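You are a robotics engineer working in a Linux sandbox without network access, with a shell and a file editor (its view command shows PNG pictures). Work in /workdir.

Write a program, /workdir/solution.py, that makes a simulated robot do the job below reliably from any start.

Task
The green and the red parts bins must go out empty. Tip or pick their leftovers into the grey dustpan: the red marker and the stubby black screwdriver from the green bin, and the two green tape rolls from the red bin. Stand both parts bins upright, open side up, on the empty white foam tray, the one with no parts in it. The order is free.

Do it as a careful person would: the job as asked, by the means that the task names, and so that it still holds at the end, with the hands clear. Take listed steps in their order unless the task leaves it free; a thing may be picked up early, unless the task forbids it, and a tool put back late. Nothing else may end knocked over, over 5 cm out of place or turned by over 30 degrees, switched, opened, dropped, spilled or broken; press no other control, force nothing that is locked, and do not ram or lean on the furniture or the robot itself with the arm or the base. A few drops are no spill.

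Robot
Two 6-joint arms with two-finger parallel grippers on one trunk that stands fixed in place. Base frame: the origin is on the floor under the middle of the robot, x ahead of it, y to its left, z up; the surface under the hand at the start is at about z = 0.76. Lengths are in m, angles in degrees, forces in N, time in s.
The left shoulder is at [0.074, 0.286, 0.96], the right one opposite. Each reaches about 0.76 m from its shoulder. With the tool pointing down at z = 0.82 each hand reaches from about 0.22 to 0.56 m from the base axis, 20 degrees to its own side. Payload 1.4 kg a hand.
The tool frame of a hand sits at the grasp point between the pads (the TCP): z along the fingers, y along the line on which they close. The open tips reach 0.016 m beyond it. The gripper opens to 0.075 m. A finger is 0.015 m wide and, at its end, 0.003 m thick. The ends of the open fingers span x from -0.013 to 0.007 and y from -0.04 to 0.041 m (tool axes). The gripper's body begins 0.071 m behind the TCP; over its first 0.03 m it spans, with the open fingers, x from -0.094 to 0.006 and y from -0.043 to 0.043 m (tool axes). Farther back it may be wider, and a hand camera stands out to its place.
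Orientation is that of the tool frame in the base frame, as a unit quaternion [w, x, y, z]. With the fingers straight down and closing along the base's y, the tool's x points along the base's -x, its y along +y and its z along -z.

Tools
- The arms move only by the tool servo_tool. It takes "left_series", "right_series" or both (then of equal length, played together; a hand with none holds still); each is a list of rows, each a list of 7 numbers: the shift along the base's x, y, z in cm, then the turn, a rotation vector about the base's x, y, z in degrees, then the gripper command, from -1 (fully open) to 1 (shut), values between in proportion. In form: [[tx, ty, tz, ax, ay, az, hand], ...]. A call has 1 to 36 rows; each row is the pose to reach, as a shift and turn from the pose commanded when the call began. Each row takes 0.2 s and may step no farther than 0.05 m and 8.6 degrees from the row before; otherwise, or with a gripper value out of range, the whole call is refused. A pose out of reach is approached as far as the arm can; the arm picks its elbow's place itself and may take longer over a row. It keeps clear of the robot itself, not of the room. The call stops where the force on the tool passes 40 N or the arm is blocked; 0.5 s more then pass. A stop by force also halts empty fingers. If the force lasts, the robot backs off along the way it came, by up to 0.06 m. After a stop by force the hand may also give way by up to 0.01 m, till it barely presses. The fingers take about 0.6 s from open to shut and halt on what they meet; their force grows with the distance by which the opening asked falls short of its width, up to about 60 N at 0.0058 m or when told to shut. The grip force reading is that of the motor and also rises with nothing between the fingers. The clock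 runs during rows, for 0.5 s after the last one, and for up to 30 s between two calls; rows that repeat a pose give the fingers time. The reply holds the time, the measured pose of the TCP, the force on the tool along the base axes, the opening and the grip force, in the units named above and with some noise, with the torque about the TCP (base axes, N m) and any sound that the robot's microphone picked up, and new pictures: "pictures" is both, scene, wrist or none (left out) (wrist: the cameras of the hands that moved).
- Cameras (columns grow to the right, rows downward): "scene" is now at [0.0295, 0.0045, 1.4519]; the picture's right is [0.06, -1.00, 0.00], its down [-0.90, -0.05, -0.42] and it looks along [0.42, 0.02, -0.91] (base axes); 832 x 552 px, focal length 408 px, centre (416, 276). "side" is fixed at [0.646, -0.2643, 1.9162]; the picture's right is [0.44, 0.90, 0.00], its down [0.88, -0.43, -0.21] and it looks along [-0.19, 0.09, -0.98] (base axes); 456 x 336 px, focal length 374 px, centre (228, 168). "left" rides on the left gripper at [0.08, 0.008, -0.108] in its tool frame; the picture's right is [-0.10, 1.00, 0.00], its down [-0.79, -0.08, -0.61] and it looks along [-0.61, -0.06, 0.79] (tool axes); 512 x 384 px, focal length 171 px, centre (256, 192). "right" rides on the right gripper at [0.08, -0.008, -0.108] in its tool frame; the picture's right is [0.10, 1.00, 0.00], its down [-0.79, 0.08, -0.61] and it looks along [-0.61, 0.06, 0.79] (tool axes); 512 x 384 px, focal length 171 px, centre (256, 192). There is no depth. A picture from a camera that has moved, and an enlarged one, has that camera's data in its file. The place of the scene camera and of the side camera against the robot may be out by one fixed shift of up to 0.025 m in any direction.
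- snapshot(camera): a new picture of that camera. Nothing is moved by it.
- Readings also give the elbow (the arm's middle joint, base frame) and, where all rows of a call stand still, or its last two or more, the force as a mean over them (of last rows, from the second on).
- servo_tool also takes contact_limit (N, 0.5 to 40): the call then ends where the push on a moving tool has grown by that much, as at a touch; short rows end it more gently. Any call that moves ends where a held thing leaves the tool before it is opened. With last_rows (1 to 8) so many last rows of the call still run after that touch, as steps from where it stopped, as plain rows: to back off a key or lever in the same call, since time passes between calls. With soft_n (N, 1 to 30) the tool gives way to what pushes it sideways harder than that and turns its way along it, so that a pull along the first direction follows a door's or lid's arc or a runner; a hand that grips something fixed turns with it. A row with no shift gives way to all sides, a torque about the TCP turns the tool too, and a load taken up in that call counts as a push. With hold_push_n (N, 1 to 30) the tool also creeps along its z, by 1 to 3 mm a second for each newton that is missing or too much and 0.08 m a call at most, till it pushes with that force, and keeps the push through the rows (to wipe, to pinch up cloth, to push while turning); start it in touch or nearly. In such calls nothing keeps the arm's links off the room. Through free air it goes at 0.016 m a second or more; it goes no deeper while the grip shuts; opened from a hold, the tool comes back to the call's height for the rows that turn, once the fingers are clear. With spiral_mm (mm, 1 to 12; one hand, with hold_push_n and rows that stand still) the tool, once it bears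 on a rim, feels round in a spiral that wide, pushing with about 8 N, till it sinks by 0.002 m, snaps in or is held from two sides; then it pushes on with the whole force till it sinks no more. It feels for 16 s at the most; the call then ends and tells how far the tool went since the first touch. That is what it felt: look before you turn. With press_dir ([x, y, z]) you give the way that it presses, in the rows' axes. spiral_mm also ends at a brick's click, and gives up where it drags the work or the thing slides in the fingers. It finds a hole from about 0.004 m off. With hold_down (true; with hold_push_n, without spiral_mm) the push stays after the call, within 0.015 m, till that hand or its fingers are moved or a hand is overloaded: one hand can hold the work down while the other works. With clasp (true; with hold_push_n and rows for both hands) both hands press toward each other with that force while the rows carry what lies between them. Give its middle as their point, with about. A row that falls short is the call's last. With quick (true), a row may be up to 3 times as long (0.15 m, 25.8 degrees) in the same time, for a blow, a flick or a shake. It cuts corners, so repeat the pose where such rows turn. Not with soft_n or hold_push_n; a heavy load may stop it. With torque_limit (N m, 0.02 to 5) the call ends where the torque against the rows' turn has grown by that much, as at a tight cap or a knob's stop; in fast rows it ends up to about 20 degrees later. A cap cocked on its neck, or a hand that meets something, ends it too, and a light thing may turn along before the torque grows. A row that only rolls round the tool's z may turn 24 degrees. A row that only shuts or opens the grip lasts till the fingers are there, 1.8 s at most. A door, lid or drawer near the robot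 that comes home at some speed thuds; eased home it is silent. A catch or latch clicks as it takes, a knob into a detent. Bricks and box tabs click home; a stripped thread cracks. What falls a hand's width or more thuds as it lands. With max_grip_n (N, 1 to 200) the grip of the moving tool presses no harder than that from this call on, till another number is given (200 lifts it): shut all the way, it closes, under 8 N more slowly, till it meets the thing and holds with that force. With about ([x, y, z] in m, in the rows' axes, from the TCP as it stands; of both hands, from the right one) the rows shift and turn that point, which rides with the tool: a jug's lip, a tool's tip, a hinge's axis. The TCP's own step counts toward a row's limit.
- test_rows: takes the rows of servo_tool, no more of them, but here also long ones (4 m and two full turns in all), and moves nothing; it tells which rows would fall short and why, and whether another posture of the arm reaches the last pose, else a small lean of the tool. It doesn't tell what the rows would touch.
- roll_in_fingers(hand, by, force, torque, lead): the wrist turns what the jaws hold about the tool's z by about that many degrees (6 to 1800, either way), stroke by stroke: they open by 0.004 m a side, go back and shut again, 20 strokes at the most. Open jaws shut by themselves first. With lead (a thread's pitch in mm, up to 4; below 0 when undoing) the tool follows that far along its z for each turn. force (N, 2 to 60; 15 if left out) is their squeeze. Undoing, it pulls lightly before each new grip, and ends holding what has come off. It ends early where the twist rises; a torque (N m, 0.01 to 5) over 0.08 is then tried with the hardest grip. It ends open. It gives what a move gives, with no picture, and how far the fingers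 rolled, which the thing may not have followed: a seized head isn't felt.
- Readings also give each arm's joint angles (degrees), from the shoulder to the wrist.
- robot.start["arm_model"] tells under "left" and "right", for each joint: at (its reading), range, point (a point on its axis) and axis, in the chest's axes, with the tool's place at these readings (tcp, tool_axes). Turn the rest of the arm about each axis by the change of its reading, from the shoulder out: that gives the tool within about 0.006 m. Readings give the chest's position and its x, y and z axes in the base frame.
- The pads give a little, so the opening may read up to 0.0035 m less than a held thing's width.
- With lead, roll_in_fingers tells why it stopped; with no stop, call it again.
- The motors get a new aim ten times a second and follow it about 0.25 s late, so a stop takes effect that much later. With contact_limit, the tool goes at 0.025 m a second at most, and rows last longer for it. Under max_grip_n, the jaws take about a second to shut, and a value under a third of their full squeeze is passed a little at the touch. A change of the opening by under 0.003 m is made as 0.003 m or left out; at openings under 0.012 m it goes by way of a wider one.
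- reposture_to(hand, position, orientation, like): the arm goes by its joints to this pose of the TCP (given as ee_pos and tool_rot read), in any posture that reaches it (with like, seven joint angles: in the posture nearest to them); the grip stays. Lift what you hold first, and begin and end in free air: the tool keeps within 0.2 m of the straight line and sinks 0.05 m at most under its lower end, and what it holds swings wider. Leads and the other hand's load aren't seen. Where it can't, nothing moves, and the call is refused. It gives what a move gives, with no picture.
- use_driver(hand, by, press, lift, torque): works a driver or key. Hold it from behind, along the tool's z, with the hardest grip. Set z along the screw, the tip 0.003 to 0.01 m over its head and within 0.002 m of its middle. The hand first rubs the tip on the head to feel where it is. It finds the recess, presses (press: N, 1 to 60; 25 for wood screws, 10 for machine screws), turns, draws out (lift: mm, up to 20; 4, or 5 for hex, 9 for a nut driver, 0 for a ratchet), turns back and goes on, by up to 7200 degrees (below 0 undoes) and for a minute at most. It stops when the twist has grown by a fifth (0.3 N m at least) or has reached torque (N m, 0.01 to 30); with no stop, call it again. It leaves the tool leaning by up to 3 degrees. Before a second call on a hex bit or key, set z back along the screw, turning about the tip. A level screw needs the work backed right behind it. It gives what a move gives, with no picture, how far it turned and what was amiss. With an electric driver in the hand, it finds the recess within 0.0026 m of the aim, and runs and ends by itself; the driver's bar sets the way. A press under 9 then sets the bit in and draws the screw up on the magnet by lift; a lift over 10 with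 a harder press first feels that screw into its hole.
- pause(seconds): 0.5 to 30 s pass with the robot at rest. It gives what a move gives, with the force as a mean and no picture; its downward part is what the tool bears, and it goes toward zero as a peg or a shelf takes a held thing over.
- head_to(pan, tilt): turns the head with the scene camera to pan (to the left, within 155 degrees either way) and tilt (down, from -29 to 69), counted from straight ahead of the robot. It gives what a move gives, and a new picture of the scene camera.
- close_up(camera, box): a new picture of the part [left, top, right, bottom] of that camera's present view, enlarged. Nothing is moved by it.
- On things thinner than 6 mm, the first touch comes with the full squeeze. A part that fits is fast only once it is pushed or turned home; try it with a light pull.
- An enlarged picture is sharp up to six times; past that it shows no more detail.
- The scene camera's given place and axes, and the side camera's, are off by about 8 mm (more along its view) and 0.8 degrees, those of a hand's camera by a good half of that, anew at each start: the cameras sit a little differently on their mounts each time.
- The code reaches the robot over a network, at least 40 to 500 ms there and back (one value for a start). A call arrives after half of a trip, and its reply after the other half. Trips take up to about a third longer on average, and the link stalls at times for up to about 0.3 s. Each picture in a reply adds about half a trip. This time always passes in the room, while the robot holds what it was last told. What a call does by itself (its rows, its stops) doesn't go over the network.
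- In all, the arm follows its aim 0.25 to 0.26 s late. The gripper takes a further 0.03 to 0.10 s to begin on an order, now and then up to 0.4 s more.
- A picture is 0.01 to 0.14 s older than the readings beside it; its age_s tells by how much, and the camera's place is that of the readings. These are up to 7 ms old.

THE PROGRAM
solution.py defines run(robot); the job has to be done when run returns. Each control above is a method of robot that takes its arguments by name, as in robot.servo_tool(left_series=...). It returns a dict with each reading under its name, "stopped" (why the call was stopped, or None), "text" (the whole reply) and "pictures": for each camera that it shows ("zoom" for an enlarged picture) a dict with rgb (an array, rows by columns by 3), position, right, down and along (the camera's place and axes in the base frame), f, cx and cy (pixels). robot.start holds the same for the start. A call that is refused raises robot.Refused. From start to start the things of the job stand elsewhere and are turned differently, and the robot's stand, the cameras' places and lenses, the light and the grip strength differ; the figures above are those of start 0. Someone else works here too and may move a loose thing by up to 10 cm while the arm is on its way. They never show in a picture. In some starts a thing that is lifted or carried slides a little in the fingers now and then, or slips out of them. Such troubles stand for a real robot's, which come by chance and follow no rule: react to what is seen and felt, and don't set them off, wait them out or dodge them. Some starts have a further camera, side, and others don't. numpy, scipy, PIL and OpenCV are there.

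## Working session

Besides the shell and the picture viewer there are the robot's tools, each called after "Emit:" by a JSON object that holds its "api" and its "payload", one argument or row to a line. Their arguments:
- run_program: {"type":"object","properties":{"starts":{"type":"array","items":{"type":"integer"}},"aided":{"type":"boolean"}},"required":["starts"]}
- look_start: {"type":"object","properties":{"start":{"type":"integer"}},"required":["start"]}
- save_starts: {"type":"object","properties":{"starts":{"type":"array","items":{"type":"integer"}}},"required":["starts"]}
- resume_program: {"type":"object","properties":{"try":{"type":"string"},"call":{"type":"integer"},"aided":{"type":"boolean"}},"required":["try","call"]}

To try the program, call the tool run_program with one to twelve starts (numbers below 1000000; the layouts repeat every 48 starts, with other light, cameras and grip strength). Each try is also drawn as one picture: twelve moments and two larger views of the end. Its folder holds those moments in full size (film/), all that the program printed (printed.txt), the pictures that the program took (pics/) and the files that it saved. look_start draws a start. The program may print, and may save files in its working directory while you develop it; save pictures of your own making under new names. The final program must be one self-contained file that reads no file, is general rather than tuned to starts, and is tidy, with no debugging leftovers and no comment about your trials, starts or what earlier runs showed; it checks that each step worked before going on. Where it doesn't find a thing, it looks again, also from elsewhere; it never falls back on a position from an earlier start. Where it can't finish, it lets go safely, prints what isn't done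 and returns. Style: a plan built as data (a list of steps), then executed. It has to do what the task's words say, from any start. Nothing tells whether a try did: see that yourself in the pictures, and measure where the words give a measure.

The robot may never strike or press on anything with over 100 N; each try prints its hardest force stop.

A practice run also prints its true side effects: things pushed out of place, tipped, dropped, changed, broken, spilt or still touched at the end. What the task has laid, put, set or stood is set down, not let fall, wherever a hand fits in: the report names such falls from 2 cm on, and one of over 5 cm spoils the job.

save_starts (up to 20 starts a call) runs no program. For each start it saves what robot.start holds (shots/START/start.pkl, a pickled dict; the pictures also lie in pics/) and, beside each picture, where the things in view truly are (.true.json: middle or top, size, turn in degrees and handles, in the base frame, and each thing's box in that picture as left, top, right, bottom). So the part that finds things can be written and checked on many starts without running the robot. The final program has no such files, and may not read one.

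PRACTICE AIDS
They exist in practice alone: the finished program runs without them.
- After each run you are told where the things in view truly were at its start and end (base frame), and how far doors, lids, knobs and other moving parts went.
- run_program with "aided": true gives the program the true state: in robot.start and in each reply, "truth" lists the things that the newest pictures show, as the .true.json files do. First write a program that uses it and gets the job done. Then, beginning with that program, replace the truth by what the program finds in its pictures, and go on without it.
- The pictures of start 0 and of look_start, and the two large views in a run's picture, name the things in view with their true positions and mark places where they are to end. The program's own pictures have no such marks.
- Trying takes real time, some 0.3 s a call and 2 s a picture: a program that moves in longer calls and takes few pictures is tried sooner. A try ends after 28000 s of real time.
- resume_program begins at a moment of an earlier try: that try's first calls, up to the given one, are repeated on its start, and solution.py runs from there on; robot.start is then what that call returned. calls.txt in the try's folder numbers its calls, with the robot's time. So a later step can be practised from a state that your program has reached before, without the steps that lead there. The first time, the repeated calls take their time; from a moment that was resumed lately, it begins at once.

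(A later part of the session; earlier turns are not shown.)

Emit:
{"api": "run_program", "payload": {
  "starts": [0,1,3,5],
  "aided": true
}}

```text
start 0: the program ran to its end; ended at 334 s after 146 calls; force stops 0; side effects: none; picture: runs/009_start0/film.png
truly, at the start (base frame, m): stubby screwdriver middle [0.43, -0.153, 0.78], turned 90.0 degrees; dustpan middle [0.382, 0.262, 0.792], turned 0.0 degrees; marker pen middle [0.345, -0.153, 0.773], turned -180.0 degrees; insulating tape middle [0.35, 0.017, 0.773], turned -88.0 degrees; insulating tape middle [0.45, 0.021, 0.773], turned -88.0 degrees; green parts bin middle [0.365, -0.153, 0.822], turned 90.0 degrees; side base tray top [0.46, -0.47, 0.78], turned -90.0 degrees; red reject bin middle [0.4, 0.019, 0.822], turned -88.0 degrees; side base tray middle [0.46, -0.47, 0.774], turned -90.0 degrees
truly, at the end (base frame, m): stubby screwdriver middle [0.522, -0.382, 0.8], turned 90.0 degrees; dustpan middle [0.382, 0.262, 0.792], turned 0.0 degrees; marker pen middle [0.407, 0.251, 0.773], turned 167.0 degrees; insulating tape middle [0.403, 0.314, 0.773], turned -89.0 degrees; insulating tape middle [0.473, 0.275, 0.774], turned -120.0 degrees; green parts bin middle [0.457, -0.382, 0.842], turned 90.0 degrees; side base tray top [0.46, -0.47, 0.779], turned -90.0 degrees; red reject bin middle [0.417, -0.545, 0.842], turned -89.0 degrees; side base tray middle [0.46, -0.47, 0.774], turned -90.0 degrees; tester's power switch middle [0.63, 0.55, 0.81], turned to -12.0 degrees (shut -12.0, open 12.0); green test button middle [0.63, 0.59, 0.812], slid to -0.0 (shut 0.0, open 0.003); power supply plug middle [0.68, 0.402, 0.805], turned -90.0 degrees; speaker tester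 middle [0.65, 0.61, 0.79], turned -90.0 degrees
truly, parts that move: tester's power switch turns from -12 (shut) to 12 (open) degrees: -12 at the start, -12 to -12 on the way, -12 at the end; green test button slides from 0 (shut) to 3 (open) mm: -0 at the start, -0 to -0 on the way, -0 at the end; bench scale tare button slides from 0 (shut) to 2 (open) mm: -0 at the start, -0 to -0 on the way, -0 at the end; screwdriver trigger turns from 0 (shut) to 5 (open) degrees: -0 at the start, -0 to -0 on the way, -0 at the end; screwdriver bit turns from 0 (shut) to 360 (open) degrees: -0 at the start, -0 to -0 on the way, -0 at the end
012,179 s0.96 v1.0 | gre/sc 0.0643,0.0026,100 s0.83 v0.8 |
   pick marker 0.6 0.046
   settle [0.    0.001 0.   ] 0.1
   lower None [-0.0001 -0.002   0.0039] [0.9, -0.4, 2.5]
  [108] look tra 1.00/2 red 1.00/19 gre 0.93/220 dus 0.89/9 d [1.1 2.  1.7] [ 0.5 -0.   0.3]
   settle [-0.0006  0.0006 -0.0006] 0.2
   lower None [ 0.0001 -0.0002  0.0036] [0.0, 0.6, 3.2]
   width 0.0193
  [114] look tra 1.00/21 red 1.00/12 gre 0.75/100 dus 0.94/177 d [-2.5 -1.6  0.2] [-1.   1.6 -0.5]
      dus/ta 0.0240,0.0514,0 s0.89 v1.0 | dus/ta 0.0935,0.0124,0 s0.90 v1.0 | dus/ma 0.0440,-0.0064,-111 s0.65 v1.0 | dus/ma 0.0246,-0.0928,48 s0.53 v0.8 | dus/ma 0.1549,-0.0897,143 s0.52 v0.7 | dus/sc 0.0064,0.1163,-3 s0.62 v0.5 |
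   drop marker 110.2 [ 0.03  -0.015  0.003] 165.0
  [116] look gre 0.66/73 dus 0.79/215 d [-2.   0.4  1.4] [-0.2 -0.5  0.3]
   settle [ 0.0001 -0.0007 -0.0001] 0.3
   lower None [0.0022 0.0008 0.0022] [2.3, 0.2, 4.3]
  [123] survey tra 1.00/104 red 0.67/110 gre 0.91/116 dus 0.81/150 | tra 0.460,-0.475,0 red 0.419,-0.550,179 gre 0.368,-0.012,-21 dus 0.373,0.256,1 edge 0.264
      gre/sc 0.064,0.005,95 s0.83 v1.0 | dus/ta 0.023,0.051,0 s0.82 v1.0 | dus/ta 0.093,0.012,0 s0.83 v1.0 | dus/ma 0.038,-0.014,167 s0.71 v0.8 | dus/sc 0.035,0.116,-6 s0.52 v0.5 |
step: the green bin onto the tray
   carry green bin 0.6 right [0.    0.073 0.105] 0.03 [0.   0.09 0.02] 7.420064121033052e-16
  [126] look tra 0.97/32 red 1.00/24 gre 1.00/102 dus 0.62/72 d [-4.4 -0.4  7.5] [3.  1.3 1.4]
   settle [ 0.0009  0.0004 -0.0008] 0.5
  [128] look tra 1.00/11 red 1.00/23 gre 0.98/103 dus 0.78/65 d [ 0.3 -1.5  0.8] [-0.2 -0.  -0.1]
   settle [-0.0002  0.0006  0.    ] 0.3
   lower None [0.0001 0.     0.0019] [1.0, 0.5, 1.9]
   width 0.0028
  [132] watch tra 0.99/82 red 0.63/172 gre 0.41/34 dus 0.83/6 d [-1.   2.5  1.3] [-0.1  0.  -0.9]
  [134] watch tra 0.99/125 gre 0.84/90 d [ 5.1 -3.6 -1. ] [-0.7  1.   0.3]
   settle [-0.     -0.0008 -0.0008] 0.4
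  [139] watch tra 1.00/129 red 0.00/7 gre 0.70/87 d [ 0.2 -0.8 -0.6] [-0.5  0.  -0.3]
   settle [0.0007 0.     0.0006] 0.6
   lower None [ 0.0006 -0.0013  0.0043] [-2.4, -0.6, 0.3]
  [146] survey tra 0.99/87 red 0.72/79 gre 0.80/101 dus 0.88/151 | tra 0.460,-0.475,0 red 0.417,-0.547,-179 gre 0.457,-0.386,-1 dus 0.373,0.255,0 edge 0.264
      gre/sc 0.057,-0.003,113 s0.77 v0.8 | dus/ta 0.023,0.051,0 s0.82 v1.0 | dus/ta 0.093,0.013,0 s0.83 v1.0 | dus/ma 0.033,0.016,-148 s0.68 v0.8 | dus/sc 0.033,0.116,-6 s0.50 v0.5 |
END calls 146 pics 36 cpu 39

start 1: the program ran to its end; ended at 573 s after 246 calls; force stops 0; side effects: none; picture: runs/009_start1/film.png
truly, at the start (base frame, m): stubby screwdriver middle [0.543, -0.1, 0.78], turned 91.0 degrees; dustpan middle [0.482, 0.312, 0.792], turned 0.0 degrees; marker pen middle [0.458, -0.102, 0.773], turned -179.0 degrees; insulating tape middle [0.46, 0.07, 0.773], turned -90.0 degrees; insulating tape middle [0.56, 0.07, 0.773], turned -90.0 degrees; green parts bin middle [0.478, -0.101, 0.822], turned 91.0 degrees; side base tray top [0.56, -0.42, 0.78], turned -90.0 degrees; red reject bin middle [0.51, 0.07, 0.822], turned -90.0 degrees; side base tray middle [0.56, -0.42, 0.774], turned -90.0 degrees
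truly, at the end (base frame, m): stubby screwdriver middle [0.541, -0.014, 0.78], turned 21.0 degrees; dustpan middle [0.483, 0.312, 0.792], turned 0.0 degrees; marker pen middle [0.518, 0.277, 0.773], turned 175.0 degrees; insulating tape middle [0.502, 0.364, 0.773], turned -91.0 degrees; insulating tape middle [0.577, 0.318, 0.774], turned -125.0 degrees; green parts bin middle [0.474, 0.015, 0.822], turned 76.0 degrees; side base tray top [0.56, -0.42, 0.779], turned -90.0 degrees; red reject bin middle [0.527, -0.506, 0.842], turned -90.0 degrees; side base tray middle [0.56, -0.42, 0.774], turned -90.0 degrees
truly, parts that move: tester's power switch turns from -12 (shut) to 12 (open) degrees: -12 at the start, -12 to -12 on the way, -12 at the end; green test button slides from 0 (shut) to 3 (open) mm: -0 at the start, -0 to -0 on the way, -0 at the end; bench scale tare button slides from 0 (shut) to 2 (open) mm: -0 at the start, -0 to -0 on the way, -0 at the end; screwdriver bit turns from 0 (shut) to 360 (open) degrees: -0 at the start, -0 to -0 on the way, -0 at the end; screwdriver trigger turns from 0 (shut) to 5 (open) degrees: -0 at the start, -0 to -0 on the way, -0 at the end
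-4.2] [ 0.2  3.8 -0.7]
   settle [ 0.0001 -0.0019  0.0003] 0.3
  [206] watch tra 0.95/177 red 0.59/176 gre 0.93/164 d [-2.4 -2.2  4.2] [1.5 4.1 0.8]
   settle [ 0.     -0.0026 -0.0001] 0.7
  [211] watch tra 0.95/177 red 0.59/176 gre 0.94/124 d [ 2.8  1.1 -4.1] [ 0.1  2.9 -0.9]
   lower None [ 0.0027 -0.0031  0.0033] [4.9, 0.2, 6.4]
  [216] survey tra 1.00/75 red 0.74/76 gre 0.98/90 dus 0.92/111 | tra 0.569,-0.422,0 red 0.540,-0.508,177 gre 0.478,0.008,-13 dus 0.480,0.302,0 edge 0.372
      gre/sc 0.063,0.004,97 s0.79 v1.0 | dus/ta 0.094,0.005,0 s0.66 v1.0 | dus/ta 0.019,0.048,0 s0.68 v1.0 | dus/ma 0.049,-0.034,178 s0.67 v0.8 |
step: the screwdriver into the dustpan
  [219] look gre 0.66/142 dus 0.04/28 d [14.2  4.1 -7.6] [-0.6 -5.5  2.5]
      gre/ta 0.0662,-0.0145,0 s0.51 v0.8 | gre/sc 0.0637,0.0023,91 s0.59 v0.8 |
   pick screwdriver 54.4 0.06
trouble: the hand has no room to take the screwdriver
  [222] survey tra 1.00/75 red 0.75/76 gre 0.97/90 dus 0.92/111 | tra 0.569,-0.422,0 red 0.540,-0.508,177 gre 0.477,0.008,-13 dus 0.480,0.302,0 edge 0.372
      gre/sc 0.063,0.004,96 s0.78 v1.0 | dus/ta 0.020,0.049,0 s0.68 v1.0 | dus/ta 0.094,0.005,0 s0.64 v1.0 | dus/ma 0.048,-0.034,178 s0.66 v0.8 |
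step: the screwdriver into the dustpan
  [225] look gre 0.66/150 dus 0.08/24 d [-0.3 -0.7  4.8] [ 0.3 -1.   0.5]
      gre/sc 0.0629,0.0065,92 s0.62 v0.9 |
   pick screwdriver 1.6 0.06
   settle [-0.0007  0.0006  0.0011] 0.1
  [230] look gre 0.66/150 dus 0.00/15 d [-2.3 -2.   0.8] [ 0.3 -0.9  0.4]
      gre/sc 0.0635,0.0069,92 s0.65 v0.8 |
   pick screwdriver 1.5 0.05
   settle [-0.0006  0.0005 -0.0003] 0.2
   lower None [-0.0006 -0.0004  0.0001] [0.9, -1.1, 2.5]
  [235] look gre 0.83/152 d [-4.2  2.7  0.4] [-2.3 -1.5  0.1]
   settle [0.0011 0.0004 0.0011] 0.4
   lower None [ 0.0036 -0.0041  0.0045] [0.4, -0.5, 1.8]
   width 0.0334
  [239] !! [] stopped in row 7 (left hand): the held thing left the tool; the commanded pose is now the measured one
trouble: the left arm stopped: stopped in row 7 (left hand): the held thing left the tool; the commanded pose is now the measured one
   lower None [ 0.0043 -0.0028  0.0108] [-3.6, 2.6, 2.2]
  [246] survey tra 1.00/75 red 0.72/76 gre 0.96/90 dus 0.91/111 | tra 0.569,-0.422,0 red 0.540,-0.508,177 gre 0.477,0.008,-13 dus 0.480,0.302,1 edge 0.372
      gre/sc 0.073,-0.010,33 s0.76 v0.9 | dus/ta 0.094,0.005,0 s0.65 v1.0 | dus/ta 0.020,0.049,0 s0.68 v1.0 | dus/ma 0.049,-0.033,178 s0.66 v0.8 |
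GAVE UP
END calls 246 pics 55 cpu 67

start 3: the program ran to its end; ended at 420 s after 183 calls; force stops 0; side effects: none; picture: runs/009_start3/film.png
truly, at the start (base frame, m): stubby screwdriver middle [0.445, -0.12, 0.78], turned -90.0 degrees; dustpan middle [0.482, 0.312, 0.792], turned 0.0 degrees; marker pen middle [0.53, -0.12, 0.773], turned 0.0 degrees; insulating tape middle [0.542, 0.096, 0.773], turned 89.0 degrees; insulating tape middle [0.442, 0.097, 0.773], turned 89.0 degrees; green parts bin middle [0.51, -0.12, 0.822], turned -90.0 degrees; side base tray top [0.56, -0.42, 0.78], turned -90.0 degrees; red reject bin middle [0.492, 0.097, 0.822], turned 89.0 degrees; side base tray middle [0.56, -0.42, 0.774], turned -90.0 degrees
truly, at the end (base frame, m): stubby screwdriver middle [0.51, 0.235, 0.78], turned -15.0 degrees; dustpan middle [0.483, 0.312, 0.792], turned 0.0 degrees; marker pen middle [0.526, 0.266, 0.772], turned -1.0 degrees; insulating tape middle [0.5, 0.361, 0.773], turned 90.0 degrees; insulating tape middle [0.57, 0.311, 0.774], turned -170.0 degrees; green parts bin middle [0.558, -0.333, 0.842], turned -90.0 degrees; side base tray top [0.56, -0.42, 0.779], turned -90.0 degrees; red reject bin middle [0.526, -0.505, 0.842], turned 90.0 degrees; side base tray middle [0.56, -0.42, 0.774], turned -90.0 degrees
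truly, parts that move: tester's power switch turns from -12 (shut) to 12 (open) degrees: -12 at the start, -12 to -12 on the way, -12 at the end; green test button slides from 0 (shut) to 3 (open) mm: -0 at the start, -0 to -0 on the way, -0 at the end; bench scale tare button slides from 0 (shut) to 2 (open) mm: -0 at the start, -0 to -0 on the way, -0 at the end; screwdriver bit turns from 0 (shut) to 360 (open) degrees: -0 at the start, -0 to -0 on the way, -0 at the end; screwdriver trigger turns from 0 (shut) to 5 (open) degrees: -0 at the start, -0 to -0 on the way, -0 at the end
 0.048,-0.049,8 s0.74 v0.9 |
step: the screwdriver into the dustpan
  [145] look tra 0.85/13 gre 0.95/147 d [0.5 0.3 0.5] [ 0.2 -0.4 -0.1]
      gre/sc 0.0704,0.0081,95 s0.69 v0.6 |
   pick screwdriver 2.3 0.05
   settle [-0.0001 -0.0001 -0.0009] 0.5
   lower None [ 0.     -0.0016  0.0069] [2.9, -1.9, 0.9]
  [148] look gre 0.94/132 d [0.3 1.2 1.5] [ 0.3 -0.2  0.5]
   settle [0.0003 0.0002 0.0006] 0.5
   lower None [-0.0005 -0.0013  0.0046] [-0.3, 1.4, 5.1]
   width 0.037
  [154] look tra 0.93/14 red 1.00/23 gre 0.94/144 dus 0.93/188 d [-4.9 -0.9 -2.4] [-1.2 -0.3 -0.4]
      dus/ta 0.0893,-0.0013,0 s0.91 v1.0 | dus/ta 0.0202,0.0491,0 s0.94 v1.0 | dus/ma 0.0462,-0.0509,9 s0.74 v1.0 | dus/sc 0.1111,-0.0741,79 s0.51 v1.0 | dus/sc 0.0215,0.1176,-6 s0.58 v0.5 | dus/sc 0.1436,-0.0180,49 s0.57 v1.0 |
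   drop screwdriver 109.6 [ 0.04  -0.06   0.003] 0.0
  [156] look tra 1.00/4 red 1.00/18 gre 0.96/95 dus 0.98/212 d [0.1 2.2 0.5] [ 0.1 -0.4  0.2]
   settle [ 0.0005 -0.0009 -0.0004] 0.3
   lower None [ 0.0014 -0.0036  0.0169] [0.3, -1.1, 8.1]
  [162] survey tra 1.00/96 red 0.84/101 gre 0.96/112 dus 0.92/136 | tra 0.559,-0.423,0 red 0.529,-0.509,-1 gre 0.474,0.039,-165 dus 0.475,0.309,0 edge 0.366
      dus/ta 0.020,0.048,0 s0.76 v1.0 | dus/ta 0.089,-0.003,0 s0.73 v1.0 | dus/ma 0.048,-0.045,-4 s0.81 v0.9 | dus/sc 0.040,-0.071,10 s0.67 v1.0 |
step: the green bin onto the tray
   carry green bin 0.6 right [ 0.    -0.073  0.105] 0.03 [0.    0.086 0.02 ] 180.0
  [165] look tra 1.00/12 gre 1.00/86 dus 0.84/161 d [-0.3  1.2  0.8] [ 3.2 -2.7  1. ]
   settle [-0.0004  0.0016 -0.    ] 0.3
  [167] look tra 1.00/10 gre 0.98/89 dus 0.87/167 d [ 1.8 -1.7  1.2] [ 0.   0.5 -0.1]
   settle [0.0012 0.0001 0.0011] 0.5
   lower None [ 0.     -0.0012 -0.0015] [2.5, 2.2, 2.1]
   width 0.003
  [171] watch tra 1.00/89 red 0.70/180 gre 1.00/8 dus 1.00/7 d [3.6 1.3 0.4] [ 0.1  0.3 -0.4]
  [173] watch tra 1.00/88 gre 0.99/80 d [-1.4  5.   2.7] [ 2.2 -0.1  0.8]
   settle [0.0011 0.0002 0.0003] 0.2
  [176] watch tra 1.00/127 gre 0.84/68 d [ 0.8  0.5 -0. ] [ 0.   0.2 -0.2]
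   settle [ 0.0004  0.0009 -0.    ] 0.2
   lower None [ 0.001  -0.0007  0.0036] [1.5, -0.2, -0.9]
  [183] survey tra 1.00/77 red 0.91/78 gre 0.86/88 dus 0.94/138 | tra 0.559,-0.422,0 red 0.527,-0.506,-0 gre 0.560,-0.335,180 dus 0.475,0.308,0 edge 0.366
      dus/ta 0.020,0.049,0 s0.77 v1.0 | dus/ta 0.089,-0.002,0 s0.73 v1.0 | dus/ma 0.048,-0.044,-4 s0.81 v0.9 | dus/sc -0.011,-0.067,161 s0.65 v0.9 |
END calls 183 pics 45 cpu 48

start 5: the program ran to its end; ended at 345 s after 150 calls; force stops 0; side effects: none; picture: runs/009_start5/film.png
truly, at the start (base frame, m): stubby screwdriver middle [0.505, -0.158, 0.78], turned 82.0 degrees; dustpan middle [0.432, 0.262, 0.792], turned 0.0 degrees; marker pen middle [0.421, -0.146, 0.773], turned 172.0 degrees; insulating tape middle [0.466, 0.043, 0.773], turned -94.0 degrees; insulating tape middle [0.566, 0.036, 0.773], turned -94.0 degrees; green parts bin middle [0.441, -0.149, 0.822], turned 82.0 degrees; side base tray top [0.51, -0.47, 0.78], turned -90.0 degrees; red reject bin middle [0.516, 0.04, 0.822], turned -94.0 degrees; side base tray middle [0.51, -0.47, 0.774], turned -90.0 degrees
truly, at the end (base frame, m): stubby screwdriver middle [0.475, 0.034, 0.78], turned 89.0 degrees; dustpan middle [0.432, 0.262, 0.792], turned 0.0 degrees; marker pen middle [0.39, 0.043, 0.772], turned 179.0 degrees; insulating tape middle [0.454, 0.319, 0.773], turned -90.0 degrees; insulating tape middle [0.523, 0.263, 0.774], turned -136.0 degrees; green parts bin middle [0.41, 0.035, 0.822], turned 89.0 degrees; side base tray top [0.51, -0.47, 0.779], turned -90.0 degrees; red reject bin middle [0.475, -0.562, 0.842], turned -90.0 degrees; side base tray middle [0.51, -0.47, 0.774], turned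 -90.0 degrees; tester's power switch middle [0.68, 0.55, 0.81], turned to -12.0 degrees (shut -12.0, open 12.0); green test button middle [0.68, 0.59, 0.812], slid to -0.0 (shut 0.0, open 0.003)
truly, parts that move: tester's power switch turns from -12 (shut) to 12 (open) degrees: -12 at the start, -12 to -12 on the way, -12 at the end; green test button slides from 0 (shut) to 3 (open) mm: -0 at the start, -0 to -0 on the way, -0 at the end; screwdriver trigger turns from 0 (shut) to 5 (open) degrees: -0 at the start, -0 to -0 on the way, -0 at the end; screwdriver bit turns from 0 (shut) to 360 (open) degrees: -0 at the start, -0 to -0 on the way, -0 at the end
 red 1.00/36 gre 0.88/121 dus 0.98/48 d [ 1.1 -2.2  1. ] [ 0.2  0.1 -0.2]
   settle [-0.0001  0.0001  0.0003] 0.1
   lower None [-0.0003  0.0005  0.0033] [-0.4, -0.3, 1.7]
   width 0.0028
  [117] watch red 0.48/21 gre 0.99/101 dus 0.82/40 d [10.5 -7.1 -4.5] [-1.8  0.7  0.3]
   settle [-0.0023 -0.0002 -0.0034] 0.5
  [122] watch tra 0.57/7 red 0.94/71 gre 0.92/100 dus 0.75/67 d [ 1.5  1.7 -2.7] [-2.1  0.2 -0.1]
   settle [ 0.0004  0.0006 -0.0001] 0.1
  [126] watch tra 0.50/2 red 0.92/36 gre 0.85/104 dus 0.96/51 d [-1.4  1.3 -1.4] [-0.9 -0.1  0. ]
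   lower None [-0.001  -0.0019 -0.0005] [2.5, 4.9, -1.6]
  [131] survey tra 1.00/74 red 0.80/76 gre 0.87/70 dus 0.81/108 | tra 0.493,-0.476,-0 red 0.460,-0.568,178 gre 0.397,0.030,-1 dus 0.413,0.255,-0 edge 0.304
      gre/ma -0.017,0.006,179 s0.91 v0.7 | gre/sc 0.058,0.002,97 s0.80 v1.0 | dus/ta 0.022,0.054,0 s0.79 v1.0 | dus/ta 0.091,0.000,0 s0.80 v1.0 |
step: the marker into the dustpan
  [133] look tra 0.97/63 red 1.00/18 gre 1.00/144 dus 0.77/149 d [ 6.1  4.9 -1.4] [ 0.9 -1.1 -0.5]
      gre/ma -0.0148,0.0069,179 s0.97 v1.0 | gre/sc 0.0621,0.0003,98 s0.82 v0.9 |
   pick marker 0.6 0.046
   settle [-0.0006  0.0012 -0.0028] 0.5
   lower None [-0.0012 -0.0002  0.0024] [-5.1, 3.3, 1.9]
  [139] look tra 0.68/19 red 0.00/2 gre 0.30/220 dus 0.77/13 d [-2.7  1.2 -0. ] [-0.4 -0.1 -1.4]
trouble: the green bin is not where it was
  [142] survey tra 1.00/74 red 0.84/76 gre 0.90/70 dus 0.81/108 | tra 0.493,-0.476,-0 red 0.460,-0.568,178 gre 0.397,0.030,-1 dus 0.413,0.255,-0 edge 0.304
      gre/ma -0.017,0.006,179 s0.91 v0.7 | gre/sc 0.058,0.002,97 s0.80 v1.0 | dus/ta 0.022,0.054,0 s0.78 v1.0 | dus/ta 0.091,0.000,0 s0.80 v1.0 |
step: the marker into the dustpan
  [144] look tra 0.97/62 red 0.91/22 gre 0.99/114 dus 0.73/145 d [0.5 0.4 0.1] [0.3 0.1 0. ]
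      gre/ma -0.0161,0.0071,179 s0.96 v1.0 | gre/sc 0.0616,0.0006,100 s0.91 v0.9 |
   pick marker 0.5 0.046
   settle [ 0.0011 -0.0009 -0.0006] 0.5
   lower None [-0.0004 -0.0004  0.0008] [-2.8, 1.4, 2.6]
  [147] look tra 0.78/18 red 0.00/2 gre 0.29/219 dus 0.91/11 d [-4.3  0.6  0.1] [-0.6 -0.2 -1.2]
trouble: the green bin is not where it was
  [150] survey tra 1.00/74 red 0.83/76 gre 0.89/70 dus 0.81/108 | tra 0.493,-0.476,-0 red 0.460,-0.568,178 gre 0.397,0.030,-1 dus 0.413,0.255,-0 edge 0.304
      gre/ma -0.017,0.006,179 s0.91 v0.7 | gre/sc 0.058,0.002,97 s0.80 v1.0 | dus/ta 0.022,0.054,0 s0.78 v1.0 | dus/ta 0.091,0.000,0 s0.80 v1.0 |
GAVE UP
END calls 150 pics 37 cpu 45
```

```bash
cd /workdir; for d in $(ls -d runs/* | tail -4); do echo == $d; grep -E "step|trouble|!!|END|Error|GAVE" $d/printed.txt | cut -c1-200; done
```

```text
== runs/009_start0
step: the first tape roll into the dustpan
step: the second tape roll into the dustpan
step: the red bin onto the tray
step: the marker into the dustpan
step: the marker into the dustpan
step: the green bin onto the tray
END calls 146 pics 36 cpu 39
== runs/009_start1
step: the first tape roll into the dustpan
step: the second tape roll into the dustpan
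trouble: the hand met something on its way down
step: the second tape roll into the dustpan
step: the red bin onto the tray
step: the red bin onto the tray
step: the marker into the dustpan
step: the marker into the dustpan
  [156] !! [] stopped in row 7 (left hand): the held thing left the tool; the commanded pose is now the measured one
trouble: the left arm stopped: stopped in row 7 (left hand): the held thing left the tool; the commanded pose is now the measured one
step: the marker into the dustpan
step: the screwdriver into the dustpan
step: the screwdriver into the dustpan
trouble: the hand has no room to take the screwdriver
step: the screwdriver into the dustpan
  [239] !! [] stopped in row 7 (left hand): the held thing left the tool; the commanded pose is now the measured one
trouble: the left arm stopped: stopped in row 7 (left hand): the held thing left the tool; the commanded pose is now the measured one
GAVE UP
END calls 246 pics 55 cpu 67
== runs/009_start3
step: the first tape roll into the dustpan
step: the second tape roll into the dustpan
step: the red bin onto the tray
step: the marker into the dustpan
step: the marker into the dustpan
step: the screwdriver into the dustpan
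trouble: the hand has no room to take the screwdriver
step: the screwdriver into the dustpan
step: the green bin onto the tray
END calls 183 pics 45 cpu 48
== runs/009_start5
step: the first tape roll into the dustpan
step: the second tape roll into the dustpan
step: the second tape roll into the dustpan
step: the red bin onto the tray
step: the marker into the dustpan
step: the marker into the dustpan
trouble: the green bin is not where it was
step: the marker into the dustpan
trouble: the green bin is not where it was
GAVE UP
END calls 150 pics 37 cpu 45
```

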